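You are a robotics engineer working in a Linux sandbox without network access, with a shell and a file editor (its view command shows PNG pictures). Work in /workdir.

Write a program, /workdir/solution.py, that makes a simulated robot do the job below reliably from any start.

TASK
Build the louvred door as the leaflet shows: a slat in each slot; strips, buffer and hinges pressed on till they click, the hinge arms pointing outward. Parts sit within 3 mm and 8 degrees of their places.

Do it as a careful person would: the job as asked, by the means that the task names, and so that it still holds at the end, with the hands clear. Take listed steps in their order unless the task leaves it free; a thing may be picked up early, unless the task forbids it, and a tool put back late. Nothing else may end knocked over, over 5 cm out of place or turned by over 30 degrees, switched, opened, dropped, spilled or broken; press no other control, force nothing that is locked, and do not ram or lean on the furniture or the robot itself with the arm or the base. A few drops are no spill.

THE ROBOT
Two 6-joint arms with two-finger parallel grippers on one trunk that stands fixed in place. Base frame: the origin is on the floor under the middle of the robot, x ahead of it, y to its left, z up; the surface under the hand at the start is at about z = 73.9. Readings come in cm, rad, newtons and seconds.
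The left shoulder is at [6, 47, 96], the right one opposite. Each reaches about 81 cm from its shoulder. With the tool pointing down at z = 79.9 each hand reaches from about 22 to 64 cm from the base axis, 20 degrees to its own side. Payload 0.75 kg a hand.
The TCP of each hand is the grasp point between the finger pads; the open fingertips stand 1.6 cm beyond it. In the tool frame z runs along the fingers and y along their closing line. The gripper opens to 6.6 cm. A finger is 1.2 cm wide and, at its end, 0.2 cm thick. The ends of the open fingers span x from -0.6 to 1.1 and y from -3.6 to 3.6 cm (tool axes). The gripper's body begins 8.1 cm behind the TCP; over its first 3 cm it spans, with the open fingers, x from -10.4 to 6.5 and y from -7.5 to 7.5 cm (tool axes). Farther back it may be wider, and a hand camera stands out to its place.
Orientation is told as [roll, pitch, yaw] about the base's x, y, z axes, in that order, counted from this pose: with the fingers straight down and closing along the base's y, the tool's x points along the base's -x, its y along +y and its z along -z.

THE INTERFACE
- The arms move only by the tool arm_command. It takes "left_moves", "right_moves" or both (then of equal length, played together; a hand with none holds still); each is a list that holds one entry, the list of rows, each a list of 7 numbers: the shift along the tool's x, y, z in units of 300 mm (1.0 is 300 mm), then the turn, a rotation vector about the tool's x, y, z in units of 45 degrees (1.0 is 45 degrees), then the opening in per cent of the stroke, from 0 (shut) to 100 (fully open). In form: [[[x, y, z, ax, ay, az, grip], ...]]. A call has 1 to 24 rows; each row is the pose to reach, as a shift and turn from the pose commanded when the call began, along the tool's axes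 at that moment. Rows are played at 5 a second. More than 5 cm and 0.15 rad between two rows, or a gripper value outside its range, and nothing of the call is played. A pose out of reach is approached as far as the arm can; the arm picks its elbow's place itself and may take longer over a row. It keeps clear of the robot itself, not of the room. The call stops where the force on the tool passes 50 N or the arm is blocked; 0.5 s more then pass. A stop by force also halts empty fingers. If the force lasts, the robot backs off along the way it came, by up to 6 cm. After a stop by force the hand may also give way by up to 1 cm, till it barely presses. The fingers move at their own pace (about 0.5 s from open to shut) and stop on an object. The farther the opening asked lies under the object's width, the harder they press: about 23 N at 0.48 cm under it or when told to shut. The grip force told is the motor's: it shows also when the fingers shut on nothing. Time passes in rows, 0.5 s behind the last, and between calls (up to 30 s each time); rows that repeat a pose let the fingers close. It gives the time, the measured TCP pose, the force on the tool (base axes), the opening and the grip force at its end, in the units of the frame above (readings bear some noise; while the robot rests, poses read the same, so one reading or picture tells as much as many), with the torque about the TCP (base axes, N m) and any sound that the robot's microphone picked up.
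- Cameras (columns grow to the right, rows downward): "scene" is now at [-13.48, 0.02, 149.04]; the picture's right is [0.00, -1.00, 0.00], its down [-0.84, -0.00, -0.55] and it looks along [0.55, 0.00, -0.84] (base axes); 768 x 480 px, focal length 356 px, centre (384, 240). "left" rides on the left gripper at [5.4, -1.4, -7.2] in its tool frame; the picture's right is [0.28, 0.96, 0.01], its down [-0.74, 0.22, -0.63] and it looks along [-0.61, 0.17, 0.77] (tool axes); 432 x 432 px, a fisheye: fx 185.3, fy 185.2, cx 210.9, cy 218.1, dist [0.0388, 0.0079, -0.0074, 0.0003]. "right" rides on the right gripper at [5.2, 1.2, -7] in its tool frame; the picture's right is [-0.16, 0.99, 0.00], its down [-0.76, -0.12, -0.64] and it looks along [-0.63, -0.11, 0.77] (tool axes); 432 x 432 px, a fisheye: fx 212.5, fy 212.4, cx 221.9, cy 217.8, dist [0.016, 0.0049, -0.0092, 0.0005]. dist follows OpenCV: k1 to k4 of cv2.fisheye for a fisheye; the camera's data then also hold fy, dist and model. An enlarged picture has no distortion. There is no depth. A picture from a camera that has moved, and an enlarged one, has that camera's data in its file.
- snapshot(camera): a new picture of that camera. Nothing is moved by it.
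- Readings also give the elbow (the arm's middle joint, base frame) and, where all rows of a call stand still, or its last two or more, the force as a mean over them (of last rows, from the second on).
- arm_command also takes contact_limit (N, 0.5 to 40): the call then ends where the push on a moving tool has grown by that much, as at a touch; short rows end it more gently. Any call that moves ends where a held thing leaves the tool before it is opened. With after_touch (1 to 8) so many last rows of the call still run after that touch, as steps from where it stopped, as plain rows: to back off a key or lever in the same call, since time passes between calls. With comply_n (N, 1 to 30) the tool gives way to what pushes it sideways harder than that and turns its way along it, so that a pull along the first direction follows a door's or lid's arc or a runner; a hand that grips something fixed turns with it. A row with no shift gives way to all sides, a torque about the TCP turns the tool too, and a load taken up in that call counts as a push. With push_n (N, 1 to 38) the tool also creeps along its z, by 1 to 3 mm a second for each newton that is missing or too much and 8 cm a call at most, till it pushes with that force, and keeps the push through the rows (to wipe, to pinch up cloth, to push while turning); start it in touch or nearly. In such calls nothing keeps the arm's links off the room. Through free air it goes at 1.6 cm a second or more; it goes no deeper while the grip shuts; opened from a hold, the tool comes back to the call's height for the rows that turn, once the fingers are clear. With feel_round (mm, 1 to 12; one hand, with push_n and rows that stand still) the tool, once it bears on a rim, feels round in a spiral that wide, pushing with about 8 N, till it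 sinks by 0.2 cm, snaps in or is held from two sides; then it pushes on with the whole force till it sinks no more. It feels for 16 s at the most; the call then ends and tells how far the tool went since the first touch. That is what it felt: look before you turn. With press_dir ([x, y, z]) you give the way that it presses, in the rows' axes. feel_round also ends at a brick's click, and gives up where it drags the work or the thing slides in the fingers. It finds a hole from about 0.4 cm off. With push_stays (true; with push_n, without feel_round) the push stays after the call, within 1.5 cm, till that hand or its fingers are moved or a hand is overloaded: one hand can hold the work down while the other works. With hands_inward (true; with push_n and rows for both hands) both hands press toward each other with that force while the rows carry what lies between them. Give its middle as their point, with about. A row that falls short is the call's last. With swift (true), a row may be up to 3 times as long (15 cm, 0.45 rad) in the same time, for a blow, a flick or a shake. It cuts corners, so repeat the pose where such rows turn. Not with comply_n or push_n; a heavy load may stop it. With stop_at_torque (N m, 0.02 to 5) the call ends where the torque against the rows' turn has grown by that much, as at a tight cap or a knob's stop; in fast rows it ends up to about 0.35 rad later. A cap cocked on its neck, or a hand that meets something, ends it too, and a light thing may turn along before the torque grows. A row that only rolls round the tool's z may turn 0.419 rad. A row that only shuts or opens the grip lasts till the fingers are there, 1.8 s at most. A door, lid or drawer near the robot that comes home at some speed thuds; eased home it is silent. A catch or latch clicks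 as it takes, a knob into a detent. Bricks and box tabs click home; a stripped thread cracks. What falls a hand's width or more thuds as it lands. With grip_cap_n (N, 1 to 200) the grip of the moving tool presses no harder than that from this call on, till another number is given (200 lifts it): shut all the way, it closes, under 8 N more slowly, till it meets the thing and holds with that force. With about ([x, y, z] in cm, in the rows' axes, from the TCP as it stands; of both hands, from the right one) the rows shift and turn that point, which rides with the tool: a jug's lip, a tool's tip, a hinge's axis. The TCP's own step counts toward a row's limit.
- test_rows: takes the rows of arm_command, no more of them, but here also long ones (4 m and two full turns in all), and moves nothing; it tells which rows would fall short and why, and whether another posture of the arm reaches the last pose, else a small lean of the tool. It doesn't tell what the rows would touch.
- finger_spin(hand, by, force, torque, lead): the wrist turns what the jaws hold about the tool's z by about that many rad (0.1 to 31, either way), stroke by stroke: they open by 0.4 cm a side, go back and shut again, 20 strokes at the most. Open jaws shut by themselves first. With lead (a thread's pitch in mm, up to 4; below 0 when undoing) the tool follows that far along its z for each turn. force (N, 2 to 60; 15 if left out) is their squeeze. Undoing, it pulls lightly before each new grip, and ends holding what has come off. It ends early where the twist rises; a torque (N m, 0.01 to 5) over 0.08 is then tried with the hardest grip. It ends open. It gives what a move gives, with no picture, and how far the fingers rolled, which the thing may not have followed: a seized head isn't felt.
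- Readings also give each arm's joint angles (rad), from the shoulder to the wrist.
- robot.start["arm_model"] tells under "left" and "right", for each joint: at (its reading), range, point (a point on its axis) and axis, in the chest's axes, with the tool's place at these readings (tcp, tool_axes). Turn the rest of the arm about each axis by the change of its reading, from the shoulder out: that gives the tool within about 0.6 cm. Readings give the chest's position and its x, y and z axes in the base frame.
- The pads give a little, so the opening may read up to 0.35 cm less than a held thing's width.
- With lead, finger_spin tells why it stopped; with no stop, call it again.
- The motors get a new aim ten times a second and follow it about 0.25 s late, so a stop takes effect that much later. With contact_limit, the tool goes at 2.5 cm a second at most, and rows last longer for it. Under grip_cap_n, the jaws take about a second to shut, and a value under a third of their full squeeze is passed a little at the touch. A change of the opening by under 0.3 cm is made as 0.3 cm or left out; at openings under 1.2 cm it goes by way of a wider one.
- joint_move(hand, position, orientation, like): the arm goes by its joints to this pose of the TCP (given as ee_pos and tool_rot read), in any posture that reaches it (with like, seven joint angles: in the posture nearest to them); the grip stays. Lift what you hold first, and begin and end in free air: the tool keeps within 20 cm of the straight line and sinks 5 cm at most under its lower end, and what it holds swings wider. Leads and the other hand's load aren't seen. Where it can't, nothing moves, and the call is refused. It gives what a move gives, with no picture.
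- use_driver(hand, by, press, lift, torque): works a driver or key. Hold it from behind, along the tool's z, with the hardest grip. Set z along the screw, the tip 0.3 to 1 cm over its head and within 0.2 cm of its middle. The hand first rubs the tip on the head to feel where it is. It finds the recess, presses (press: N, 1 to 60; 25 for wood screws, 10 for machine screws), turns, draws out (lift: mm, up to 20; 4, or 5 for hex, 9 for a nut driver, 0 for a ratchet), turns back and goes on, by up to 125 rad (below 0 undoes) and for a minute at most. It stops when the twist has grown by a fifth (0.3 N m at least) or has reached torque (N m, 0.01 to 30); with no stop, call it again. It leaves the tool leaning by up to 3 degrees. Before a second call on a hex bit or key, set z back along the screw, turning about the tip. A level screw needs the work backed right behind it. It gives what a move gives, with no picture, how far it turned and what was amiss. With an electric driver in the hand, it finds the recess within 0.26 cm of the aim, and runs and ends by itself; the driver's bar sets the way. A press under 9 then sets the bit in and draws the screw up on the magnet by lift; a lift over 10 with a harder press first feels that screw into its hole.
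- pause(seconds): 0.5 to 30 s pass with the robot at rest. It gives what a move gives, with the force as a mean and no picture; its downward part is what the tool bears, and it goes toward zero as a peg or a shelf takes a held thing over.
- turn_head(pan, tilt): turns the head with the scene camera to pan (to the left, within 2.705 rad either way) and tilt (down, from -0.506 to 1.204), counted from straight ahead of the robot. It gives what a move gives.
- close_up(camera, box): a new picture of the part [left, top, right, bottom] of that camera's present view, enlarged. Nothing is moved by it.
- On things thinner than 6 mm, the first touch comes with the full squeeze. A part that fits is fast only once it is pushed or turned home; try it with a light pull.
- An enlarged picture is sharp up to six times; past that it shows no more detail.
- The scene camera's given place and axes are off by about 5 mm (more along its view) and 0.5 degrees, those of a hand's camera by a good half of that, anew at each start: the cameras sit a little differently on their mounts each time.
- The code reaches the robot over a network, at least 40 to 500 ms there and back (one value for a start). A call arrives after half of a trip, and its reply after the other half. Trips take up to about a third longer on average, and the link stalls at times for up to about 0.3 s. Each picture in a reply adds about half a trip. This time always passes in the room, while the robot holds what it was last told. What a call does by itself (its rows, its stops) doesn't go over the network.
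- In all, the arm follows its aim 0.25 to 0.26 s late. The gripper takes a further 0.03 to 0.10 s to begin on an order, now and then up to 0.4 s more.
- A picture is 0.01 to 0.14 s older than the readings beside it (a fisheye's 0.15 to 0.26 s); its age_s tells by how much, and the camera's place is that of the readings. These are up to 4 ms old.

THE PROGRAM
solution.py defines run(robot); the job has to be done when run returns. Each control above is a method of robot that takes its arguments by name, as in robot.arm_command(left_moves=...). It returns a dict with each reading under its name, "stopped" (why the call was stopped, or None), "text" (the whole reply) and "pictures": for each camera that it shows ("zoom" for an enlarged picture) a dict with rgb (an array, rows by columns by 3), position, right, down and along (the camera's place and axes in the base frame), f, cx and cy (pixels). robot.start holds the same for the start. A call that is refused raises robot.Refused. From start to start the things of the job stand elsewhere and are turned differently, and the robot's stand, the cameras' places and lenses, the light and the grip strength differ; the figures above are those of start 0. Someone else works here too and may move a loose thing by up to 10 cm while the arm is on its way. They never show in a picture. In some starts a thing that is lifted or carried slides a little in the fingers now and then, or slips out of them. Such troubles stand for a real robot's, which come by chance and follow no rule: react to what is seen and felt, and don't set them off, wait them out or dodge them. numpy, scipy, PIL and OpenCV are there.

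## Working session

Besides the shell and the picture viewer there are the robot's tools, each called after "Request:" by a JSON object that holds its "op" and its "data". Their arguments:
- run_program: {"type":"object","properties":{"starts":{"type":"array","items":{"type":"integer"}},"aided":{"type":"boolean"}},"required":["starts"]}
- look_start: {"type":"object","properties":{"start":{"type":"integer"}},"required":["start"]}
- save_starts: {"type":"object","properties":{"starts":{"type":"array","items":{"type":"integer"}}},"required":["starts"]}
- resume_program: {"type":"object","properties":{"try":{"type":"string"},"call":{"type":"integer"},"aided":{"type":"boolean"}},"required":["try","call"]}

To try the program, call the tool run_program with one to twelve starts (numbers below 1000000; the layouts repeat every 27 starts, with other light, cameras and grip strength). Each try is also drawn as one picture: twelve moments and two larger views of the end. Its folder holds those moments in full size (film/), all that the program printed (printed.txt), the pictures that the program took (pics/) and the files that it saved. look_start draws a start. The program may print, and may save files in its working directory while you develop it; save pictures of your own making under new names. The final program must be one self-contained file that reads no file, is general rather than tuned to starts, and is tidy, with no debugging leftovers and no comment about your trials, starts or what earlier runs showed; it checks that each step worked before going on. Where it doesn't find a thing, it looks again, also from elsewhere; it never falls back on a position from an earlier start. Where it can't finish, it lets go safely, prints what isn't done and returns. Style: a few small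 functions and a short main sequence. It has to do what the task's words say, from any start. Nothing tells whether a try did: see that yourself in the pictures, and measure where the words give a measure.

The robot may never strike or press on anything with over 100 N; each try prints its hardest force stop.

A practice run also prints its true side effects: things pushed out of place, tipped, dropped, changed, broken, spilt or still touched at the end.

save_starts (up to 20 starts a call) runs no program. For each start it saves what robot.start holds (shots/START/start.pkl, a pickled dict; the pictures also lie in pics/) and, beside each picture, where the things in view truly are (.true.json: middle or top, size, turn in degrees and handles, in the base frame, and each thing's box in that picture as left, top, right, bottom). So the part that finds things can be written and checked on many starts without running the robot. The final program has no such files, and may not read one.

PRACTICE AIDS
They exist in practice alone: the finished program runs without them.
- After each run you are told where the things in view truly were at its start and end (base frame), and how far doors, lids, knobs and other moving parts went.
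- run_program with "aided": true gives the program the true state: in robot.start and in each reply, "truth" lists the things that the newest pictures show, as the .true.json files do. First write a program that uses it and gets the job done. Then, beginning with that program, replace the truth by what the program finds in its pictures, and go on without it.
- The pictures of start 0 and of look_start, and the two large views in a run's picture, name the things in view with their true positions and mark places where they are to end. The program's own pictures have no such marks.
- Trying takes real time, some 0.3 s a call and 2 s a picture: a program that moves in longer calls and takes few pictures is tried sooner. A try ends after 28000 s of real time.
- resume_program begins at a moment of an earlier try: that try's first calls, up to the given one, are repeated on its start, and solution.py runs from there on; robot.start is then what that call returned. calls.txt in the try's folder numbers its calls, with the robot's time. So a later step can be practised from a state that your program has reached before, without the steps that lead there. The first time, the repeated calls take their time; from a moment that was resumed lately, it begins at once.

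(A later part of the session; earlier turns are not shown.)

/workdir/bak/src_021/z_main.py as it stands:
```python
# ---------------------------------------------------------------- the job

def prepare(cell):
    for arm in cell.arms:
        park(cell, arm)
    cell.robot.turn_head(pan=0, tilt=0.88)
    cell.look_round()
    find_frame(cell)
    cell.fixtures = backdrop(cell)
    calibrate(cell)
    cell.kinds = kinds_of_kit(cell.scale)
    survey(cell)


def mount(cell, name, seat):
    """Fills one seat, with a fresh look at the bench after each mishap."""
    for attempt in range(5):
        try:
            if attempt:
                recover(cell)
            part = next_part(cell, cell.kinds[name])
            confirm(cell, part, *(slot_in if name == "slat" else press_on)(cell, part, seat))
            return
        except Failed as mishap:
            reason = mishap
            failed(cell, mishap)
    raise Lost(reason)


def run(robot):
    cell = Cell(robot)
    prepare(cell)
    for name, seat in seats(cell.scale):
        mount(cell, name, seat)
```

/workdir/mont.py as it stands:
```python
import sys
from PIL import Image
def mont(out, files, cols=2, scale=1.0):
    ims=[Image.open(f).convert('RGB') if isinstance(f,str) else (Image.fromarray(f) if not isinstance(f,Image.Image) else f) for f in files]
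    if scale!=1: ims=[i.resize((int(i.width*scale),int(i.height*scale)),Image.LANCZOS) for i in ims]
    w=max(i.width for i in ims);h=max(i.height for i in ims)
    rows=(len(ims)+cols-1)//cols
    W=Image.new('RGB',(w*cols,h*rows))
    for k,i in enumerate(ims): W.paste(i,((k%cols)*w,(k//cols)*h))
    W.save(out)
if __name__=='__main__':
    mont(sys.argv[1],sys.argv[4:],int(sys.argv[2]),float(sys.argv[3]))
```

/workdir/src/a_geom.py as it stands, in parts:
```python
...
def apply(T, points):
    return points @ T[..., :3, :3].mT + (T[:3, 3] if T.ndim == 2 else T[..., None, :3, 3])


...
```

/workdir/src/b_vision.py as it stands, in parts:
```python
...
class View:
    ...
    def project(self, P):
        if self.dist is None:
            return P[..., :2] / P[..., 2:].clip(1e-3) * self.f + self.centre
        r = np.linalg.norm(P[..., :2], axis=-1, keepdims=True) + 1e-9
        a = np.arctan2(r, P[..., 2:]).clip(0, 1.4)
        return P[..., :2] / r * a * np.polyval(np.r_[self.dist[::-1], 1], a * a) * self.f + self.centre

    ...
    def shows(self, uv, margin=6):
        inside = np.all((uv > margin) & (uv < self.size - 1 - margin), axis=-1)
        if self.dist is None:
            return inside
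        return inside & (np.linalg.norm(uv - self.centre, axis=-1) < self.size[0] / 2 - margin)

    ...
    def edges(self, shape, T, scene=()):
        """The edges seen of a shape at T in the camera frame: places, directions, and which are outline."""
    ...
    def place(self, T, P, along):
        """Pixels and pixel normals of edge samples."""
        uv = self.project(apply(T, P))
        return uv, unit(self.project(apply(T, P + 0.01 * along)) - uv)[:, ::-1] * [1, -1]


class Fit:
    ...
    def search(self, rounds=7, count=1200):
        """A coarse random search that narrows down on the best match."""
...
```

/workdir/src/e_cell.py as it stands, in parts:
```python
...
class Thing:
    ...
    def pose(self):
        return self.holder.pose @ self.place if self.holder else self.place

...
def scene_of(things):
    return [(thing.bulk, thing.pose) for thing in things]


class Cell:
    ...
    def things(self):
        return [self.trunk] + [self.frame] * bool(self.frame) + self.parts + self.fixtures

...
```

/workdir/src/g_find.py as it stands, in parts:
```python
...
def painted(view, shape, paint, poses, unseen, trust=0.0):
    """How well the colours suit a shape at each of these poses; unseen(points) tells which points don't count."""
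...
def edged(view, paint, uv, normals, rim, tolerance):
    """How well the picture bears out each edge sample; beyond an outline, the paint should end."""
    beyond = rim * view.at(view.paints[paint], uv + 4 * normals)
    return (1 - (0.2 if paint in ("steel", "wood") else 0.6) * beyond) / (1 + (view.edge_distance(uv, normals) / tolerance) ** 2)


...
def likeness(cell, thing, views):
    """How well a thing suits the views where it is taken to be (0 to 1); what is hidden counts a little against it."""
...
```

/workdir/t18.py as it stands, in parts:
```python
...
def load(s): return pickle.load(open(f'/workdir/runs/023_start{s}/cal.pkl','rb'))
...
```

```bash
cd /workdir && cat src/h_skills.py src/z_main.py && cat dev.py
```

```text
# ---------------------------------------------------------------- handling

LYING_PLAY = np.array([0.3, 0.3, 0.15, 0.015, 0.015, 0.03])
HELD_PLAY = np.array([0.25, 0.04, 0.25, 0.025, 0.06, 0.015])
SLIP = np.array([2.0, 0.05, 0.8, 0.03, 0.5, 0.02])
PUSH_POINTS = {"strip": [(0, 0), (0, 6), (0, -6)], "hinge": [(0, 0.1)], "buffer": [(0, 0)]}


def look(cell, loose, arms, tag=""):
    """Measures a part, and maybe the frame, anew with these hands' cameras and the scene camera."""
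    def slipped(poses, k):
        pinch = part.holder.hand @ pose(PINCH)
        return pinch @ scatter(k * SLIP, len(poses)) @ inv(pinch) @ poses

    def best_fit():
        return max(cell.fit(loose, views).refine(), cell.fit(loose, views).search().refine(), key=lambda fit: fit.score)

    part = next(iter(loose))
    views = [cell.hand_view(arm) for arm in arms] + [cell.zoom(part.skin)]
    if part.holder:
        slip = twist(pose(-PINCH) @ part.place @ part.grasp @ pose(PINCH)) * [1, 0.5, 1, 0.5, 1, 0.5]
        part.place = pose(PINCH) @ untwist(slip) @ pose(-PINCH) @ inv(part.grasp)
    fits = [(best_fit(), part.place)]
    if part.holder and fits[0][0].worst_match(0) < 0.6:
        keep(cell, "wide", views, loose)
        part.place = inv(part.holder.hand) @ breed(part.kind, views, slipped(np.array([part.pose] * 6000), 1), slipped)
        fits.append((best_fit(), part.place))
    fit, part.place = max(fits, key=lambda pair: pair[0].match(0))
    cell.accept(loose, fit)
    show(fit, tag)
    log("look", tag, [round(float(f.match(0)), 2) for f, _ in fits], tally(fit), "like", likeness(cell, part, views), *fit.x.reshape(-1, 6)[:len(loose)].round(2))
    for index, thing in enumerate(loose):
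        if fit.match(index) < 0.45 or fit.worst_match(index) < 0.35 or thing is part and likeness(cell, part, views) < 0.25:
            keep(cell, "bad", views, loose)
            raise Failed(f"the {thing.name} is not where it should be")


def approach(arm, goal, way, distances):
    """Nears a hand pose along one line, in steps that each make good the last one's error."""
    for distance in distances:
        arm.slide(backed(goal, way * distance))
    log("   err", distance, twist(inv(backed(goal, way * distance)) @ arm.hand))


def close_on(arm, part, grasp, width):
    arm.grip(0)
    log("closed", arm.width, width)
    if not width - 0.45 < arm.width < width + 0.6:
        raise Failed(f"the {part.kind.name} is not between the {arm.name} fingers")
    part.name, part.holder, part.place, part.grasp, part.width = part.kind.name, arm, inv(grasp), grasp, width


def pick(cell, part, to_go):
    arm, grasp, width, skew = choose_pick(cell, part, to_go)
    park(cell, cell.other(arm))
    arm.grip(width + SPARE)
    travel(cell, arm, backed(part.pose @ grasp @ skew, 4 * Z))
    expected = part.pose[:3, 3]
    look(cell, {part: LYING_PLAY}, [arm], "pick")
    if size(part.pose[:3, 3] - expected) > 0.8:
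        raise Failed(f"the {part.name} has been moved")
    approach(arm, part.pose @ grasp @ skew, Z, (2.6, 1.6, 0.5, 0))
    close_on(arm, part, grasp, width)
    arm.slide(backed(arm.hand, 5 * Z))
    look(cell, {part: HELD_PLAY}, [arm], "lifted")


def meeting_place(cell, part, grasp):
    """A pose of the part in free air at which both hands reach their grasps with ease."""
    giver, taker = part.holder, cell.other(part.holder)
    places = np.tile(np.eye(4), (3000, 1, 1))
    places[:, :3, :3] = Rotation.random(len(places), RANDOM).as_matrix()
    places[:, :3, 3] = RANDOM.uniform((30, -8, 90), (42, 8, 102), (len(places), 3))
    places = places @ inv(grasp)
    costs = np.zeros(len(places))
    for arm, hands in ((giver, places @ inv(part.place)), (taker, places @ grasp), (taker, places @ grasp @ shift(z=-6))):
        margin = arm.margin(hands)
        costs += np.where(margin > 0.1, 1 / margin.clip(0.1), np.inf) + 2 * arm.side * hands[:, 1, 2]
        costs += 0.3 * np.abs(arm.ik(hands)[:, 3:] - [0, 1.3, arm.q[5]]).sum(1)
    for i in np.argsort(costs)[:np.isfinite(costs).sum()]:
        if min(cell.hand_room(giver, places[[i]] @ inv(part.place)), cell.room(giver, gripper_shape(3), places[[i]] @ grasp)) > 4:
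            return places[i]
    raise Failed("there is no place for a hand-over")


def hand_over(cell, part, grasp, width):
    giver, taker = part.holder, cell.other(part.holder)
    park(cell, taker)
    travel(cell, giver, meeting_place(cell, part, grasp) @ inv(part.place))
    taker.grip(width + SPARE)
    travel(cell, taker, part.pose @ grasp @ shift(z=-5))
    look(cell, {part: HELD_PLAY}, cell.arms, "meet")
    goal = part.pose @ grasp
    approach(taker, goal, -goal[:3, 2], (2, 0.4, 0))
    close_on(taker, part, grasp, width)
    giver.grip(giver.width + SPARE)
    giver.slide(giver.hand @ shift(z=-5))
    look(cell, {part: HELD_PLAY}, cell.arms, "taken")
    park(cell, giver)


def bring(cell, part, seat):
    """Picks the part up and passes it between the hands till one can seat it; returns the seat as it is turned then."""
    kind, to_go = part.kind, costs_to_go(cell, part, seat)
    if not part.holder:
        pick(cell, part, to_go)
    for _ in range(5):
        arm, held = part.holder, inv(part.place)
        like = cheapest(np.abs(kind.grasps - held).sum((2, 3)))[1]
        direct = seat_costs(cell, arm, part, seat, kind.symmetries @ held, part.width) + kind.costs[like]
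        swaps = kind.swap_costs(held, part.width) + to_go[cell.other(arm)]
        if direct.min() < swaps.min():
            return seat @ kind.symmetries[np.argmin(direct)]
        symmetry, index = cheapest(swaps)
        log("swap", gname(kind, index))
        hand_over(cell, part, kind.grasps[symmetry, index], kind.widths[index])
    raise Failed(f"no hand can seat the {kind.name}")


def misfit(cell, part, seat):
    """How far the part's farthest point lies from where the seat would have it."""
    return size(part.skin - apply(cell.frame.pose @ seat, part.shape.skin)).max()


def enter(cell, part, seat, way, mouth, depths):
    """Lines the held part up at the height of the seat's mouth and leads it in; tries again where it meets the rim."""
    def goal():
        return cell.frame.pose @ seat @ inv(part.place)

    def measure(tag):
        look(cell, {part: HELD_PLAY * 0.7, cell.frame: FRAME_PLAY}, [arm], tag)

    arm, clicks = part.holder, cell.robot.clicks
    park(cell, cell.other(arm))
    travel(cell, arm, backed(goal(), way * (mouth + 3)))
    for _ in range(4):
        approach(arm, goal(), way, [mouth + 1.7])
        measure("hover")
        approach(arm, goal(), way, [mouth + 1.1, mouth + 0.7])
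        measure("hover")
        approach(arm, goal(), way, [mouth + 0.25])
        for depth in depths:
            arm.slide(backed(goal(), way * depth), free=False)
            log("   rel", depth, twist(inv(cell.frame.pose @ seat) @ part.pose), force(arm))
        measure("in")
        log("   misfit", misfit(cell, part, seat), twist(inv(cell.frame.pose @ seat) @ part.pose))
        if cell.robot.clicks > clicks or misfit(cell, part, seat) < mouth - 0.45:
            return
        arm.slide(backed(arm.hand, way * 2.5))
    raise Failed(f"the {part.name} does not go in")


def let_go(cell, part):
    """Opens the fingers and draws them back."""
    arm = part.holder
    part.place, part.holder = part.pose, None
    widths = [part.width + spare for spare in (1.4, 1.1, 0.8, 0.6)]
    arm.grip(next((w for w in widths if cell.room(arm, gripper_shape(round(w, 1)), arm.hand[None], [part]) > 0.1), widths[-1]))
    withdraw(cell, arm)


def withdraw(cell, arm):
    """Moves the hand a little on the straight way that has most room."""
    back = -arm.hand[:3, 2]
    ways = unit(np.array([Z, back, Z + 0.99 * back] + [back + 0.7 * k * arm.hand[:3, 0] for k in (-1, 1)]))
    hands = [np.array([backed(arm.hand, way * d) for d in (0.7, 1.5, 2.5, 4)]) for way in ways]
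    merits = [cell.hand_room(arm, path).clip(None, 1.5).sum() - 9 * (arm.margin(path).min() < 0) for path in hands]
    arm.slide(hands[np.argmax(merits)][-1])


def slot_in(cell, part, seat):
    """Slides a slat down its slots."""
    way, mouth = cell.frame.pose[:3, :3] @ seat[:3, 2], 3.65 * cell.scale
    seat = bring(cell, part, seat)
    enter(cell, part, seat, way, mouth, [mouth - 0.4, mouth - 1.1])
    arm, depths = part.holder, np.array([0.4, 0.7, 1.0, 1.3, 1.6])
    hands = np.array([backed(cell.frame.pose @ seat @ inv(part.place), way * depth) for depth in depths])
    free = cell.room(arm, gripper_shape(round(part.width + 0.8, 1)), hands) > 0.15
    log("   depth", depths[free])
    arm.slide(hands[np.argmax(free) if free.any() else -1], free=False)
    let_go(cell, part)
    confirm(cell, arm, part, seat)


def push_home(cell, arm, part, clicks):
    """Presses on the top of a seated part with the shut fingers, till one more click is heard."""
    top = part.shape.skin[:, 2].max()
    for x, y in PUSH_POINTS[part.name] * 2:
        fingers, point = apply(arm.hand, gripper_shape(0).skin), apply(part.pose, np.array([x, y, top]))
        goal = backed(arm.hand, point - fingers[fingers[:, 2] < fingers[:, 2].min() + 0.1].mean(0))
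        if cell.robot.clicks == clicks and arm.margin(backed(goal, 2 * Z)) > 0:
            arm.slide(backed(goal, 2.5 * Z))
            arm.grip(0)
            approach(arm, goal, Z, (1.5, 0.8, 0.3))
            arm.slide(goal, free=False)
            arm.press(point, (6, 14, 22, 28, 32, 35, 38, 41))
            arm.slide(backed(goal, 2.5 * Z))


def press_on(cell, part, seat):
    """Sets a strip, hinge or buffer on its seat and presses it till it clicks: in the grip, and if need be from above."""
    seat = bring(cell, part, seat)
    arm, clicks = part.holder, cell.robot.clicks
    enter(cell, part, seat, Z, 1.1 * cell.scale, [0.9, 0.5, 0.1])
    if cell.robot.clicks == clicks:
        arm.press(apply(arm.hand, PINCH) if part.name == "strip" else part.pose[:3, 3], (8, 16, 23, 29))
    let_go(cell, part)
    confirm(cell, arm, part, seat)
    push_home(cell, arm, part, clicks)
    part.fast = cell.robot.clicks > clicks
    log("   fast", part.fast)


def confirm(cell, arm, part, seat):
    """Checks by eye that the part sits in its seat."""
    part.place = cell.frame.pose @ seat
    look(cell, {part: LYING_PLAY, cell.frame: FRAME_PLAY}, [arm], "seated")
    log("   misfit", misfit(cell, part, seat), twist(inv(cell.frame.pose @ seat) @ part.pose))
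    if misfit(cell, part, seat) > 0.6:
        raise Failed(f"the {part.name} does not sit in its seat")
    part.holder, part.place = cell.frame, seat


def recover(cell, part):
    """After a mishap with a part: sees whether it is still held, gets the hands clear, and looks the bench over anew."""
    if part and part.holder in cell.arms:
        part.holder.grip(0)
        if part.holder.width < 0.15:
            part.place, part.holder = part.pose, None
            cell.parts.remove(part)
            cell.leads.append(part)
    for arm in sorted(cell.arms, key=lambda arm: len(cell.held_by(arm))):
        if arm.opening == 0 and not cell.held_by(arm):
            arm.grip(arm.width + SPARE)
        if cell.hand_room(arm, arm.hand[None]) < 3:
            withdraw(cell, arm)
        park(cell, arm)
    survey(cell)
    if part and not part.holder and missing(cell, part.kind):
        hunt(cell, part.kind, part.pose)


# ---------------------------------------------------------------- the job

def prepare(cell):
    """Finds the door frame, from another side if need be, then calibrates on it and finds the parts."""
    for pan, tilt in ((0, 0.88), (0.06, 0.95), (-0.06, 0.82)):
        cell.robot.call("turn_head", pan=pan, tilt=tilt)
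        with contextlib.suppress(Failed):
            find_frame(cell, look_over(cell))
            cell.fixtures = backdrop(cell)
            calibrate(cell)
            cell.kinds = kinds_of_kit(cell.scale)
            return survey(cell)
    raise Lost("the door frame is not to be seen")


def mount(cell, name, seat):
    """Fills one seat, with a fresh look at the bench after each mishap."""
    part = None
    for attempt in range(8):
        try:
            if attempt:
                recover(cell, part)
            if not part or part.holder is not cell.frame:
                part = next_part(cell, cell.kinds[name])
                (slot_in if name == "slat" else press_on)(cell, part, seat)
            return
        except Failed as mishap:
            reason = mishap
            failed(cell, mishap)
    raise Lost(reason)


def run(robot):
    cell = Cell(robot)
    prepare(cell)
    for name, seat in seats(cell.scale):
        mount(cell, name, seat)
import sys,pickle,time,glob,json,os
os.environ['OPENBLAS_NUM_THREADS']='1'
sys.path.insert(0,'/workdir')
for _f in sorted(glob.glob('/workdir/src/*.py')): exec(compile(open(_f).read(),_f,'exec'))
from mont import mont
np.set_printoptions(precision=3,suppress=True,linewidth=170)
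def draw(view,scene,k=2,crop=None,pad=25,cols=((255,0,0),(0,255,0),(255,0,255),(0,255,255),(255,255,0))):
    im=cv2.resize(view.rgb,None,fx=k,fy=k,interpolation=cv2.INTER_CUBIC); box=None
    for j,(sh,T) in enumerate(scene):
        if not len(sh.samples): continue
        P,al,_=view.edges(sh,T,scene)
        if not len(P): continue
        uv,n=view.place(T,P,al)
        for p in (uv+.5)*k-.5: cv2.circle(im,(int(p[0]*16),int(p[1]*16)),12,cols[j%5],-1,cv2.LINE_AA,4)
        if crop==j: box=(np.r_[uv.min(0)-pad,uv.max(0)+pad].clip(0)*k).astype(int)
    return im if box is None else im[box[1]:box[3],box[0]:box[2]]
def scaled(s): return np.diag([s,s,s,1.])
def rectify(view,T,xs,ys,res=40,grid=1.0):
    gx,gy=np.meshgrid(np.arange(xs[0],xs[1],1/res),np.arange(ys[1],ys[0],-1/res))
    im=view.read(view.rgb,view.project(apply(T,np.dstack([gx,gy,0*gx])))).copy()
    if grid:
        for x in np.arange(np.ceil(xs[0]),xs[1],grid):
            u=int(round((x-xs[0])*res)); cv2.putText(im,'%g'%x,(u-5,12),0,.38,(255,0,0),1)
            for y in np.arange(np.ceil(ys[0]),ys[1],grid):
                v=int(round((ys[1]-y)*res)); cv2.drawMarker(im,(u,v),(255,0,0),cv2.MARKER_CROSS,4)
                if x==np.ceil(xs[0]): cv2.putText(im,'%g'%y,(0,v-2),0,.38,(255,0,0),1)
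    return im
def data(s): return pickle.load(open(glob.glob(f'/workdir/runs/00[789]_start{s}/data.pkl')[0],'rb'))
def true_scale(D):
    t=[t for t in D['truth'] if t['name']=='door frame'][0]; return (t['size'][0]+t['size'][1])/57.6,t['foot_top_z'][0]
LOG=[sys.stdout]; CALLS=[0]
def log(*a): print('%4d'%CALLS[0],*[round(float(v),2) if isinstance(v,(float,np.floating)) else v for v in a],flush=True,file=LOG[0])
_n=[0]
def show(fit,tag,k=2):
    ims=[draw(v,sc,k if v.dist is not None else 1.8) for v,sc in zip(fit.views,fit.scenes(fit.x))]
    _n[0]+=1; h=max(i.shape[0] for i in ims)
    cv2.imwrite(f'f{CALLS[0]:04d}_{tag}.jpg',np.hstack([np.pad(i,((0,h-i.shape[0]),(0,0),(0,0))) for i in ims])[...,::-1])
def truth_of(tr,name): return [t for t in tr if t['name']==name]
def _gs(v): return {k:x for k,x in v.__dict__.items() if k not in('tone','paints','segments','_distances')}
def _ss(v,d): v.__dict__.update(d,_distances=None,tone=cv2.GaussianBlur(np.log(d['rgb'].astype(np.float32)+40),(0,0),.8))
View.__getstate__,View.__setstate__=_gs,_ss
Controls.__getstate__=lambda c:dict(clicks=c.clicks)
def save_cell(cell,name): pickle.dump(cell,open(name,'wb'))
def load_cell(robot,name):
    cell=pickle.load(open(name,'rb')); cell.robot.robot=robot
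    return cell
def keep(cell,tag,*a): save_cell((cell,*a),f'k{CALLS[0]:04d}_{tag}.pkl')
def tally(fit):
    L=fit.labels
    return ' | '.join(' '.join('%d/%d'%(fit.hits[m].sum(),m.sum()) for i in range(len(fit.views)) for m in [(L[:,0]==i)&(L[:,1]==j)])+' w%d'%(100*fit.worst_match(j)) for j in np.unique(L[:,1]))
def aided_start(robot):
    cell=Cell(robot)
    for arm in cell.arms: park(cell,arm)
    robot.turn_head(pan=0,tilt=0.88)
    r=robot.snapshot(camera='scene'); cell.overview=View(r['pictures']['scene']); cell.truth=r['truth']
    t=truth_of(r['truth'],'door frame')[0]; k=cell.scale=(t['size'][0]+t['size'][1])/57.6
    log('true',t,k)
    cell.frame=Thing('frame',FRAME.scaled(k),shift(*t['centre'][:2],t['foot_top_z'][0]+3.4*k)@turn(Z*t['yaw']*DEG))
    cell.fixtures.append(Thing(Shape(1).box((66,80),(-30,30),(74,102)),pose()))
    calibrate(cell); cell.fixtures.pop()
    return cell
def truth_parts(cell,tr):
    k=cell.scale; K=cell.kinds; out=[]
    sl=np.array([t['centre'] for t in truth_of(tr,'louvre slat')]); rack=truth_of(tr,'slat rack') or [dict(yaw=np.arctan2(*(sl[-1]-sl[0])[1::-1])/DEG)]
    for t in tr:
        C=pose(t['centre']);Yw=turn(Z*t['yaw']*DEG)
        if t['name']=='louvre slat': out.append(Thing(K['slat'].shape,C@turn(Z*rack[0]['yaw']*DEG),K['slat']))
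        if t['name']=='cover strip': out.append(Thing(K['strip'].shape,C@Yw@turn(Z*np.pi/2)@shift(z=-.8*k),K['strip']))
        if t['name']=='door hinge': out.append(Thing(K['hinge'].shape,C@Yw@turn(-X*min(t['tilt'],38)*DEG)@shift(0,-1.73*k,-.88*k),K['hinge']))
        if t['name']=='door buffer': out.append(Thing(K['buffer'].shape,C@Yw@turn(X*np.pi/2)@shift(z=-.35*k),K['buffer']))
        if t['name'] in('hinge holder','slat rack'):
            a,b,c=np.array(t['size'])/2
            if t['tilt'] in range(45,135): a,c=c,a
            cell.fixtures.append(Thing(Shape().box((-a,a),(-b,b),(-c,c)),C@Yw))
    return out
class Dummy:
    def __init__(s,start): s.start=start
def offline_cell(s):
    cell=Cell(Dummy(pickle.load(open(f'/workdir/shots/{s}/start.pkl','rb'))))
    tr=json.load(open(glob.glob(f'/workdir/shots/{s}/pics/*scene.true.json')[0]))['things']
    t=truth_of(tr,'door frame')[0]; k=cell.scale=(t['size'][0]+t['size'][1])/57.6; cell.table=t['foot_top_z'][0]
    cell.frame=Thing('frame',FRAME.scaled(k),shift(*t['centre'][:2],t['foot_top_z'][0]+3.4*k)@turn(Z*t['yaw']*DEG))
    for a in cell.arms: a.read=a.ik(shift(24,54*a.side,110)@TOOL_DOWN)
    cell.kinds=kinds_of_kit(k); cell.parts=truth_parts(cell,tr); cell.truth=tr
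    return cell
def gname(kind,j):
    g=kind.grasps[0,j]; p=apply(g,PINCH); z=g[:3,2]
    return 'w%.1f at %s z%s x%s'%(kind.widths[j],p.round(1),z.round(1),g[:3,0].round(1))
TRACE=[]
def trace(arm):
    r=arm.reply; n=arm.name
    TRACE.append((n,arm.command.copy(),arm.read.copy(),r.get(n+'_mean force',r[n+'_contact_force']),r[n+'_moment'],r['clock']))
    extra=[l for l in r['text'].split('\n') if not l.startswith(('left','right','clock','chest','head','stops so far'))]
    if extra: log('   TEXT',extra,[k for k in r if not k.startswith(('left','right','st','text','c','head','truth','pic'))])
def force(arm): return np.array(arm.reply.get(arm.name+'_mean force',arm.reply[arm.name+'_contact_force']))
def true_in_frame(cell,name):
    tr=cell.robot.snapshot(camera='scene')['truth']; t=truth_of(tr,'door frame')[0]; k=cell.scale
    F=shift(*t['centre'][:2],t['foot_top_z'][0]+3.4*k)@turn(Z*t['yaw']*DEG)
    log('TRUE frame',t['centre'],t['yaw'],[(p.round(1).tolist(),u['tilt']) for u in truth_of(tr,name) for p in [apply(inv(F),np.array(u['centre']))/k] if abs(p[0])<17 and abs(p[1])<13])
class Fake:
    """offline robot: zooms are put together from stored pictures"""
    def __init__(s,D,pics=None):
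        s.D=D; s.start=D['start']; s.n=0
        s.pics=pics if pics is not None else D['tiles']+[p[1] if isinstance(p,tuple) else p for p in D['parts']]
    def snapshot(s,camera): return {'pictures':{'scene':s.D['scene']}}
    def close_up(s,camera,box):
        s.n+=1; p=dict(s.D['scene']); k=768/(box[2]-box[0])
        p.update(f=p['f']*k,cx=(p['cx']-box[0])*k,cy=(p['cy']-box[1])*k)
        u,v=np.meshgrid(np.arange(768)+.5,np.arange(480)+.5); x,y=(u-p['cx'])/p['f'],(v-p['cy'])/p['f']; out=None
        for q in [s.D['scene']]+sorted(s.pics,key=lambda q:q['f']):
            U,V=(x*q['f']+q['cx']-.5).astype(np.float32),(y*q['f']+q['cy']-.5).astype(np.float32); h,w=q['rgb'].shape[:2]
            a=(np.minimum(np.minimum(U,w-1-U),np.minimum(V,h-1-V))/12).clip(0,1)[...,None]
            if out is not None and not a.any(): continue
            src=q['rgb'] if q['f']<1.3*p['f'] else cv2.GaussianBlur(q['rgb'],(0,0),.4*q['f']/p['f'])
            im=cv2.remap(src,U,V,cv2.INTER_CUBIC,borderMode=cv2.BORDER_REPLICATE).astype(np.float32)
            out=im if out is None else out*(1-a)+im*a
        p['rgb']=out.astype(np.uint8); return {'pictures':{'zoom':p}}
TN=dict(frame='door frame',racked='louvre slat',slat='louvre slat',strip='cover strip',hinge='door hinge',buffer='door buffer',holder='hinge holder')
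def fake_cell(s):
    D=data(s); cell=Cell(Fake(D)); cell.truth=D['truth']
    for a in cell.arms: a.read=a.ik(shift(24,54*a.side,110)@TOOL_DOWN)
    o=cell.overview=View(D['scene']); k,z=cell.scale,cell.table=true_scale(D); t=truth_of(D['truth'],'door frame')[0]
    F=shift(*t['centre'][:2],z+3.4*k)@turn(Z*t['yaw']*DEG); cell.frame=Thing('frame',FRAME.scaled(k),F); v=cell.zoom(apply(F,FRAME.skin*1.2))
    fix=lambda x:o.told@untwist(x)@inv(o.told)
    f=Fit([v],lambda x:[[(cell.frame.shape,inv(fix(x)@v.told)@F)]],SCENE_CAMERA_ERROR).search().refine()
    cell.camera_fix=fix(f.x); o.eye=cell.camera_fix@o.told
    return cell

def show_things(cell,views,tag,things=None):
    views=views if isinstance(views,list) else [views]; ims=[]
    for v in views:
        ims.append(draw(v,[(t.shape if things is None or t in things else t.bulk,inv(v.eye)@t.pose) for t in cell.things()],1 if v.size[0]>800 else 2 if v.dist is not None else 1.8))
    _n[0]+=1; h=max(i.shape[0] for i in ims)
    cv2.imwrite(f'f{CALLS[0]:04d}_{tag}.jpg',np.hstack([np.pad(i,((0,h-i.shape[0]),(0,0),(0,0))) for i in ims])[...,::-1])
def failed(cell,e):
    log('FAILED',e); print(CALLS[0],'FAILED',str(e)[:110])
    if cell.robot.robot.truth: log('   truth',[(t['name'][-6:],t['centre'],t['yaw'],t['tilt']) for t in cell.robot.robot.truth if t['name'] in TN.values()])
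class Counting:
    def __init__(s,robot): s.r=robot; s.start=robot.start; s.Refused=robot.Refused; s.truth=None
    def __getattr__(s,n):
        def call(**k):
            CALLS[0]+=1; r=getattr(s.r,n)(**k)
            if r.get('truth') and r.get('pictures'): s.truth=r['truth']
            return r
        return call
def dev_run(robot,resume=None,call=0):
    robot=Counting(robot); LOG[0]=open('log.txt','w'); t=time.time(); CALLS[0]=call
    if resume: cell=load_cell(robot,f'/workdir/runs/{resume}/cell{call}.pkl')
    else: cell=Cell(robot); prepare(cell)
    try:
        for name,seat in seats(cell.scale)[len(cell.held_by(cell.frame)):]:
            save_cell(cell,f'cell{CALLS[0]}.pkl'); log('=====',name,len(cell.held_by(cell.frame)))
            mount(cell,name,seat)
        for arm in cell.arms: park(cell,arm)
    except Lost as e: print('LOST',e); log('LOST',e)
    print('seated',len(cell.held_by(cell.frame)),'clicked',sum(p.fast for p in cell.parts),'real %d cpu %d'%(time.time()-t,time.process_time()))
```

```bash
cd /workdir && cat ed.py lg.sh && ls runs | tail -20 && grep -n "=====" runs/022_start0/log.txt | tr '\n' ' ' && sh lg.sh 022_start0 60 150 190
```

```text
def sub(f,*pairs):
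    f='/workdir/'+f; s=open(f).read()
    for a,b in zip(pairs[::2],pairs[1::2]):
        assert s.count(a)==1,(s.count(a),a)
        s=s.replace(a,b)
    open(f,'w').write(s)
def setdef(f,name,new):
    """replace a def/class (at any indent) by new text"""
    import re
    f='/workdir/'+f; L=open(f).read().split('\n')
    i=[k for k,l in enumerate(L) if re.match(r'\s*(def|class) '+name+r'[\(:]',l)]; assert len(i)==1,(name,i); i=i[0]
    ind=len(L[i])-len(L[i].lstrip()); j=i+1
    while j<len(L) and (not L[j].strip() or len(L[j])-len(L[j].lstrip())>ind): j+=1
    while not L[j-1].strip(): j-=1
    if not new:
        while j<len(L)-1 and not L[j].strip(): j+=1
    L[i:j]=new.strip('\n').split('\n') if new else []
    open(f,'w').write('\n'.join(L))
# lg.sh RUN from to [width]
awk -v a=$2 -v b=$3 '$1>=a && $1<=b' runs/$1/log.txt | grep -v "  truth" | sed -E 's/ +/ /g; s/\b0\.([0-9])/.\1/g; s/\[ /[/g' | cut -c1-${4:-170}
021_start3
021_start5
021_start6
022_start0
022_start1
022_start2
022_start3
022_start4
022_start5
022_start6
022_start7
022_start8
022_start9
023_start1
023_start2
023_start5
023_start6
023_start7
023_start9
024_start5
22:  61 ===== slat 0 45: 120 ===== slat 1 68: 180 ===== slat 2 91: 239 ===== slat 3 114: 299 ===== slat 4 137: 358 ===== slat 5 160: 419 ===== slat 6 183: 480 ===== slat 7 206: 540 ===== strip 8 230: 590 ===== strip 9 253: 641 ===== hinge 10 283: 711 ===== hinge 11 308: 762 ===== buffer 12  61 frame [.26, .76, .76, .96] 1.04
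 61 find racked slat 8 ['*91', '*91', '*90', '*90', '*89', '*89', '*87', '*76', '47', '47', '47'] [56.1 26.7 76.5] [54.7 20.6 76.5] [57.5 32.8 76.5]
 61 find strip 4 ['*74', '*71', '*60', '51', '47', '45', '41'] [39.6 -25.8 74. ] [60.9 -25.5 74. ] [78.5 -35. 75.6]
 61 find hinge 4 ['*77', '*76', '67', '58', '36', '35', '34'] [34.3 -43.9 75.7] [50.4 -42.2 75.7]
 61 find buffer 3 ['*82', '44', '43', '32', '31', '28'] [40.2 -43.4 74.8]
 61 find holder 1 ['*79', '59', '59', '57'] [42.4 -34.9 74.8]
 61 ===== slat 0
 61 pick left w0.6 at [0. -2.6 .8] z[0. .3 -1. ] x[-0. -1. -.3] 6.14 0 [0. 0. 0.]
 66 look pick [.95] 85/88 69/72 w92 like .81 [-.02 -.01 .03 -0. -0. -0. ]
 70 err 0 [.053 .094 .08 -.002 .004 -.002]
 71 closed .52 .6
 75 look lifted [.88] 46/52 58/64 w81 like .6 [.08 -.01 -.13 .01 0. 0. ]
 75 swap w0.6 at [0. 0. .8] z[0. -.3 -1. ] x[-0. -1. .3]
 85 look meet [.82] 41/52 88/127 120/123 w69 like .72 [-0. -0. -.01 0. -0. .01]
 88 err 0 [.045 .048 -.018 .004 -.001 .005]
 89 closed .52 .6
 96 look taken [.9] 90/106 59/67 119/123 w83 like .59 [-.07 0. -.05 .01 0. .01]
 100 err 5.48 [.055 .22 .121 .001 .004 -.001]
 103 look hover [.92] 62/67 100/108 w86 | 364/423 216/227 w85 like .65 [0. -.01 .09 -0. -0. -0. ] [-0. 0. -0. 0. -0. 0.]
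 105 err 4.48 [-.022 -.014 -.02 -.004 .003 -.001]
 108 look hover [.91] 62/68 101/108 w86 | 343/395 222/234 w86 like .69 [.01 -.01 0. -0. -0. 0. ] [0. -0. -0. 0. -0. 0.]
 109 err 4.03 [-.033 -.008 -.057 .002 -.005 -.006]
 110 rel 3.38 [-.043 -.04 -3.411 .002 -.003 .009] [-8.2 -4.3 4.4]
 111 rel 2.68 [.031 -.029 -2.666 .001 -.002 .008] [-8.5 -4.6 5.5]
 114 look in [.91] 58/65 90/96 w86 | 300/355 236/251 w84 like .75 [.01 -0. -.01 -0. 0. -0. ] [-0. -0. 0. 0. -0. 0.]
 114 misfit 2.71 [.015 -.014 -2.692 .001 -.006 .005]
 114 depth [1.6]
 120 look seated [.96] 69/71 75/76 w70 | 387/455 289/305 w84 like .79 [-.01 -.03 -.07 .01 0. -0. ] [-0. .01 .01 -0. 0. -0. ]
 120 misfit .13 [.08 -.004 .046 -.003 -.006 .002]
 120 ===== slat 1
 120 pick left w0.6 at [0. -2.6 .8] z[0. 0. -1.] x[-0. -1. -0.] 5.59 0 [0. 0. 0.]
 126 look pick [.95] 95/99 79/83 w92 like .74 [-.07 .06 .09 -.01 -0. -0. ]
 130 err 0 [.016 -.038 -.017 0. -.001 -.006]
 131 closed .52 .6
 135 look lifted [.84] 41/46 65/78 w75 like .62 [0. -0. -0. -.01 -.01 .01]
 135 swap w0.6 at [0. 0. .8] z[0. 0. -1.] x[-0. -1. -0.]
 145 look meet [.81] 32/46 72/106 121/124 w68 like .67 [.03 -0. .05 .01 0. .01]
 148 err 0 [.037 .115 .05 -.002 0. -.001]
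 149 closed .52 .6
```

```bash
cd /workdir && cat > st.py <<'EOF'
import re,glob,sys,numpy as np,collections
np.set_printoptions(precision=2,suppress=True,linewidth=170)
pat=sys.argv[1]
L=collections.defaultdict(list); M=collections.defaultdict(list); E=collections.defaultdict(list)
for f in sorted(glob.glob(f'runs/{pat}_start*/log.txt')):
    cur=None; tag=None
    for l in open(f):
        w=l.split()
        if '=====' in l: cur=w[2]
        elif len(w)>2 and w[1]=='look':
            tag=w[2]; m=max(eval(re.search(r'\[.*?\]',l).group())); like=float(re.search(r'like (\S+)',l).group(1)); ws=int(re.search(r' w(\d+)',l).group(1))
            L[cur,tag].append((m,ws/100,like))
        elif len(w)>2 and w[1]=='misfit':
            v=[float(x) for x in re.search(r'\[(.*?)\]',l).group(1).split()]
            M[cur,tag].append((float(w[2]),abs(v[0]),abs(v[1]),abs(v[2]),*np.abs(v[3:])))
for k,v in sorted(L.items()):
    v=np.array(v); print(k,len(v),'min',v.min(0),'q10',np.quantile(v,.1,0),'med',np.median(v,0))
for k,v in sorted(M.items()):
    v=np.array(v); print(k,len(v),'med',np.median(v,0),'q90',np.quantile(v,.9,0),'max',v.max(0))
EOF
python st.py 022; grep -h "FAILED\|LOST" runs/022_start*/log.txt | cut -c1-120
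```

```text
('buffer', 'hover') 26 min [0.62 0.52 0.15] q10 [0.66 0.6  0.2 ] med [0.69 0.66 0.32]
('buffer', 'in') 9 min [0.65 0.6  0.22] q10 [0.66 0.6  0.24] med [0.72 0.65 0.37]
('buffer', 'lifted') 7 min [0.6  0.5  0.24] q10 [0.64 0.55 0.25] med [0.74 0.7  0.53]
('buffer', 'meet') 2 min [0.68 0.65 0.46] q10 [0.69 0.65 0.46] med [0.73 0.67 0.47]
('buffer', 'pick') 15 min [0.49 0.32 0.38] q10 [0.51 0.33 0.39] med [0.6  0.48 0.49]
('buffer', 'seated') 6 min [0.65 0.55 0.44] q10 [0.69 0.62 0.51] med [0.76 0.72 0.63]
('buffer', 'taken') 2 min [0.71 0.49 0.33] q10 [0.71 0.51 0.33] med [0.72 0.59 0.34]
('hinge', 'hover') 37 min [0.64 0.4  0.25] q10 [0.68 0.58 0.46] med [0.72 0.64 0.58]
('hinge', 'in') 18 min [0.64 0.51 0.27] q10 [0.65 0.59 0.46] med [0.69 0.62 0.6 ]
('hinge', 'lifted') 16 min [0.6  0.32 0.32] q10 [0.63 0.56 0.51] med [0.71 0.64 0.66]
('hinge', 'meet') 6 min [0.69 0.57 0.54] q10 [0.69 0.6  0.55] med [0.7  0.67 0.61]
('hinge', 'pick') 16 min [0.63 0.6  0.46] q10 [0.65 0.6  0.56] med [0.72 0.69 0.65]
('hinge', 'seated') 16 min [0.61 0.55 0.57] q10 [0.63 0.59 0.58] med [0.72 0.69 0.67]
('hinge', 'taken') 6 min [0.64 0.55 0.61] q10 [0.66 0.58 0.62] med [0.68 0.63 0.67]
('slat', 'hover') 155 min [0.73 0.57 0.23] q10 [0.83 0.69 0.42] med [0.9  0.8  0.57]
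('slat', 'in') 77 min [0.67 0.59 0.34] q10 [0.82 0.69 0.45] med [0.89 0.79 0.63]
('slat', 'lifted') 74 min [0.6  0.46 0.15] q10 [0.78 0.7  0.48] med [0.87 0.79 0.61]
('slat', 'meet') 60 min [0.34 0.11 0.13] q10 [0.59 0.44 0.25] med [0.82 0.69 0.62]
('slat', 'pick') 74 min [0.62 0.59 0.4 ] q10 [0.83 0.75 0.69] med [0.9  0.86 0.82]
('slat', 'seated') 73 min [0.41 0.29 0.01] q10 [0.89 0.7  0.55] med [0.94 0.7  0.67]
('slat', 'taken') 53 min [0.77 0.61 0.34] q10 [0.81 0.66 0.56] med [0.85 0.73 0.67]
('strip', 'hover') 58 min [0.65 0.55 0.3 ] q10 [0.68 0.6  0.42] med [0.73 0.68 0.53]
('strip', 'in') 29 min [0.62 0.53 0.32] q10 [0.66 0.6  0.43] med [0.73 0.65 0.49]
('strip', 'lifted') 16 min [0.7  0.6  0.39] q10 [0.71 0.63 0.47] med [0.75 0.71 0.57]
('strip', 'meet') 4 min [0.65 0.48 0.36] q10 [0.66 0.51 0.4 ] med [0.69 0.59 0.49]
('strip', 'pick') 16 min [0.7  0.55 0.51] q10 [0.72 0.61 0.54] med [0.78 0.74 0.65]
('strip', 'seated') 16 min [0.55 0.53 0.4 ] q10 [0.62 0.54 0.41] med [0.71 0.64 0.55]
('strip', 'taken') 4 min [0.63 0.56 0.32] q10 [0.64 0.57 0.37] med [0.68 0.58 0.54]
('buffer', 'in') 7 med [0.2  0.03 0.03 0.19 0.01 0.01 0.01] q90 [0.74 0.24 0.06 0.66 0.01 0.01 0.01] max [1.16 0.54 0.1  1.   0.01 0.02 0.01]
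('buffer', 'seated') 6 med [0.09 0.02 0.02 0.05 0.   0.   0.  ] q90 [0.19 0.08 0.04 0.15 0.   0.01 0.01] max [0.24 0.13 0.04 0.23 0.01 0.01 0.01]
('hinge', 'in') 18 med [0.29 0.03 0.04 0.26 0.01 0.   0.  ] q90 [0.77 0.21 0.17 0.7  0.01 0.01 0.01] max [1.36 0.41 0.28 1.2  0.01 0.01 0.01]
('hinge', 'seated') 16 med [0.16 0.02 0.03 0.08 0.01 0.01 0.01] q90 [0.24 0.04 0.11 0.14 0.02 0.01 0.01] max [0.3  0.13 0.14 0.2  0.03 0.02 0.02]
('slat', 'in') 77 med [2.55 0.03 0.06 2.5  0.   0.   0.  ] q90 [2.84 0.08 0.12 2.79 0.01 0.01 0.01] max [3.45 0.5  0.35 3.38 0.04 0.02 0.01]
('slat', 'seated') 72 med [0.1  0.07 0.01 0.03 0.   0.01 0.  ] q90 [0.15 0.1  0.04 0.05 0.   0.01 0.  ] max [0.21 0.16 0.15 0.06 0.01 0.02 0.01]
('strip', 'in') 29 med [0.51 0.04 0.04 0.37 0.   0.01 0.  ] q90 [1.4  0.21 0.23 1.29 0.01 0.02 0.01] max [1.61 0.29 0.46 1.34 0.04 0.02 0.01]
('strip', 'seated') 16 med [0.17 0.04 0.01 0.06 0.   0.02 0.  ] q90 [0.27 0.06 0.05 0.12 0.01 0.03 0.01] max [0.39 0.07 0.06 0.2  0.01 0.04 0.01]
 488 FAILED the strip does not go in
 569 FAILED the strip does not go in
 805 FAILED the hinge is not where it should be
 544 FAILED the slat is not where it should be
 577 FAILED no hand can get at the slat
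 593 FAILED no hand can get at the slat
 609 FAILED no hand can get at the slat
 625 FAILED no hand can get at the slat
 640 FAILED no hand can get at the slat
 657 FAILED no hand can get at the slat
 673 FAILED no hand can get at the slat
 673 LOST no hand can get at the slat
 735 FAILED the buffer is not where it should be
 245 FAILED the slat is not where it should be
 657 FAILED the right arm stopped: stopped in row 3 (right hand): the force on the tool passed its limit at 50 N (the re
 660 FAILED the right arm stopped: stopped in row 3 (right hand): the force on the tool passed its limit at 50 N (the re
 663 FAILED the right arm stopped: stopped in row 3 (right hand): the force on the tool passed its limit at 50 N (the re
 666 FAILED the right arm stopped: stopped in row 4 (right hand): the force on the tool passed its limit at 50 N (the re
 669 FAILED the right arm stopped: stopped in row 4 (right hand): the force on the tool passed its limit at 50 N (the re
 137 FAILED the slat is not where it should be
 161 FAILED the slat is not between the right fingers
 182 FAILED the slat is not where it should be
 203 FAILED the slat is not where it should be
 223 FAILED the slat is not where it should be
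 243 FAILED the slat is not where it should be
 264 FAILED the slat is not where it should be
 285 FAILED the slat is not where it should be
 285 LOST the slat is not where it should be
 817 FAILED the buffer is not where it should be
 856 FAILED the buffer is not where it should be
 885 FAILED the buffer is not where it should be
 902 FAILED the buffer is not where it should be
 924 FAILED the buffer is not where it should be
 941 FAILED the buffer is not where it should be
 970 FAILED the buffer is not where it should be
 987 FAILED the buffer is not where it should be
 987 LOST the buffer is not where it should be
 711 FAILED the hinge is not where it should be
 830 FAILED the right arm stopped: stopped in row 2 (right hand): the force on the tool passed its limit at 70 N (the re
 856 FAILED the right arm stopped: stopped in row 2 (right hand): the force on the tool passed its limit at 57 N (the re
 882 FAILED the right arm stopped: stopped in row 2 (right hand): the force on the tool passed its limit at 68 N (the re
 907 FAILED the buffer is not where it should be
 932 FAILED the buffer is not where it should be
 959 FAILED the right arm stopped: stopped in row 3 (right hand): the force on the tool passed its limit at 64 N (the re
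 988 FAILED the right arm stopped: stopped in row 2 (right hand): the force on the tool passed its limit at 67 N (the re
1011 FAILED the buffer is not where it should be
1011 LOST the buffer is not where it should be
```

```bash
cd /workdir && sh lg.sh 022_start9 800 860 260; grep -n "^8[23][0-9]" runs/022_start9/calls.txt | sed -n 6,12p | cut -c1-200; ls runs/022_start9 | grep pkl | tr '\n' ' '
```

```text
 800 rel .5 [-.038 -.051 .442 -0. -.002 .001] [1.6 0. 5.2]
 801 rel .1 [-.063 -.056 .047 -0. -0. .001] [1.3 1.3 4.9]
 804 look in [.7] 110/153 18/29 w66 | 105/110 117/127 w91 like .5 [.04 -0. -.01 .01 -.01 -0. ] [-.05 -0. -.01 0. -0. -0. ]
 804 misfit .21 [-.01 .072 .162 .006 -.005 0. ]
 804 press 8 5.36 False [57.269 -19.694 82.009]
 805 press 16 13.1 False [57.323 -19.796 82.009]
 806 TEXT ['heard: snap'] ['heard']
 806 press 23 20.06 True [57.328 -19.817 81.961]
 812 look seated [.76] 131/181 92/110 w72 | 95/117 123/139 w80 like .61 [.09 -.03 -.01 -.01 0. 0. ] [-.01 .01 -0. -0. -0. -0. ]
 812 misfit .13 [.018 .112 -.01 -.005 -.01 .002]
 812 fast True
 812 ===== buffer 12
 820 find buffer 1 ['*61', '60', '60', '60'] [49.3 -53.8 75.5]
 820 pick right w1.7 at [0. 0. .8] z[.2 -.7 -.7] x[-.2 .7 -.7] 4.42 0 [0. 0. 0.]
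 826 look pick [.54] 49/65 21/62 w39 like .38 [-.1 .2 -.12 -0. -.01 0. ]
 830 TEXT ['stopped in row 2 (right hand): the force on the tool passed its limit at 70 N (the readings are from after the stop); the commanded pose is now the measured one'] []
 830 FAILED the right arm stopped: stopped in row 2 (right hand): the force on the tool passed its limit at 70 N (the readings are from after the stop); the commanded pose is now the measured one
 840 frame [.3, .32, .38, .66] 1.05
 840 find [] 0 []
 840 find buffer 3 ['*69', '30', '28', '24', '24', '22'] [49.3 -53.8 75.5]
 840 find holder 1 ['*80', '*67', '67', '66'] [49.2 -44.6 75.5] [34.4 -5.2 75.5]
 847 find buffer 1 ['*66', '66', '66', '55'] [49.2 -53.7 75.6]
 847 pick right w1.7 at [0. 0. .8] z[.2 -.7 -.7] x[-.2 .7 -.7] 3.92 0 [0. 0. 0.]
 853 look pick [.55] 42/66 13/32 w48 like .41 [-.04 .12 -.24 -0. -0. 0. ]
 856 TEXT ['stopped in row 2 (right hand): the force on the tool passed its limit at 57 N (the readings are from after the stop); the commanded pose is now the measured one'] []
 856 FAILED the right arm stopped: stopped in row 2 (right hand): the force on the tool passed its limit at 57 N (the readings are from after the stop); the commanded pose is now the measured one
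825:825 1439.5 s snapshot
826:826 1440.1 s close_up
827:827 1442.2 s arm_command
828:828 1443.8 s arm_command
829:829 1445.3 s arm_command
830:830 1446.5 s arm_command
831:831 1448.7 s arm_command
cell119.pkl cell179.pkl cell239.pkl cell298.pkl cell358.pkl cell417.pkl cell476.pkl cell537.pkl cell587.pkl cell61.pkl cell654.pkl cell747.pkl cell812.pkl k0546_about.pkl k0566_wide.pkl k0595_about.pkl k0662_about.pkl k0670_about.pkl k0711_bad.pkl k0756_about.pkl k0820_about.pkl k0847_about.pkl k0873_about.pkl k0901_about.pkl k0907_bad.pkl k0925_about.pkl k0932_bad.pkl k0950_about.pkl k0977_about.pkl k1005_about.pkl k1011_bad.pkl 
```

```bash
cd /workdir && cat > t26.py <<'EOF'
from dev import *
import __main__
for f in sorted(glob.glob('runs/022_start*/k*_bad.pkl')):
    cell,views,loose=pickle.load(open(f,'rb')); part=next(iter(loose)); paint=LOOKS[part.name].paint; out=[]
    for view in views:
        others = scene_of(o for o in cell.things() if o is not part) + view.bodies
        unseen = functools.partial(hidden, scene=[(shape, inv(view.eye) @ T) for shape, T in others])
        T = inv(view.eye) @ part.pose
        P, along, rim = view.edges(part.shape, T); seen = ~unseen(apply(T, P))
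        colours = painted(view, part.shape, paint, part.pose[None], lambda P: unseen(P) | ~view.shows(view.project(P)), 0.6)
        pl=view.place(T, P[seen], along[seen])
        out.append('c%.2f e%.2f e0%.2f n%d/%d'%(colours[0],edged(view,paint,*pl,rim[seen],2.).mean() if seen.any() else 0,edged(view,paint,*pl,0*rim[seen],2.).mean() if seen.any() else 0,seen.sum(),len(seen)))
    print(f[9:22],part.name,bool(part.holder),'%.2f'%likeness(cell,part,views),' | '.join(out))
EOF
python t26.py 2>&1 | tail -30
```

```text
start1/k0805_ hinge True 0.32 c0.72 e0.50 e00.55 n208/221 | c0.84 e0.40 e00.46 n38/223
start2/k0544_ slat False 0.01 c0.00 e0.42 e00.63 n78/110 | c0.12 e0.21 e00.25 n84/130
start3/k0735_ buffer True 0.24 c0.47 e0.58 e00.66 n72/72 | c0.51 e0.00 e00.00 n0/88
start5/k0245_ slat True 0.23 c0.52 e0.58 e00.58 n59/110 | c0.60 e0.00 e00.00 n0/90
start6/k0137_ slat True 0.15 c0.83 e0.30 e00.43 n59/111 | c0.48 e0.18 e00.32 n58/130
start6/k0182_ slat True 0.16 c0.86 e0.45 e00.68 n59/86 | c0.00 e0.41 e00.41 n128/128 | c0.51 e0.55 e00.58 n68/68
start6/k0203_ slat True 0.16 c0.82 e0.69 e00.74 n92/116 | c0.00 e0.39 e00.48 n119/119 | c0.17 e0.09 e00.09 n129/129
start6/k0223_ slat True 0.13 c0.82 e0.36 e00.48 n85/116 | c0.35 e0.41 e00.44 n118/118 | c0.17 e0.02 e00.02 n128/128
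start6/k0243_ slat True 0.17 c0.83 e0.43 e00.49 n90/109 | c0.45 e0.42 e00.46 n110/110 | c0.19 e0.16 e00.17 n129/129
start6/k0264_ slat True 0.15 c0.94 e0.75 e00.75 n62/86 | c0.00 e0.33 e00.43 n110/116 | c0.17 e0.07 e00.07 n129/129
start6/k0285_ slat True 0.18 c0.93 e0.84 e00.84 n45/45 | c0.24 e0.45 e00.46 n91/91 | c0.32 e0.04 e00.04 n119/129
start8/k0817_ buffer True 0.22 c1.00 e0.24 e00.59 n60/60 | c0.48 e0.48 e00.88 n32/82
start8/k0856_ buffer True 0.18 c0.50 e0.36 e00.70 n60/60 | c0.50 e0.41 e00.68 n42/82
start8/k0885_ buffer True 0.24 c0.97 e0.28 e00.55 n42/60 | c0.50 e0.53 e00.76 n43/83
start8/k0902_ buffer True 0.15 c0.50 e0.21 e00.48 n60/60 | c0.50 e0.49 e00.82 n38/82
start8/k0924_ buffer True 0.23 c1.00 e0.26 e00.53 n56/60 | c0.71 e0.31 e00.47 n52/82
start8/k0941_ buffer True 0.19 c0.50 e0.30 e00.53 n60/60 | c0.62 e0.44 e00.71 n43/82
start8/k0970_ buffer True 0.22 c0.65 e0.38 e00.70 n44/60 | c0.50 e0.49 e00.73 n39/82
start8/k0987_ buffer True 0.20 c0.50 e0.38 e00.68 n60/60 | c0.62 e0.42 e00.74 n37/82
start9/k0711_ hinge True 0.25 c0.63 e0.48 e00.55 n147/160 | c0.51 e0.09 e00.11 n7/224
start9/k0907_ buffer False 0.43 c0.88 e0.73 e00.74 n66/66 | c0.54 e0.36 e00.37 n48/85
start9/k0932_ buffer False 0.49 c0.94 e0.74 e00.76 n66/66 | c0.83 e0.29 e00.30 n37/86
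start9/k1011_ buffer False 0.38 c0.82 e0.69 e00.70 n66/66 | c0.59 e0.34 e00.35 n56/86
```

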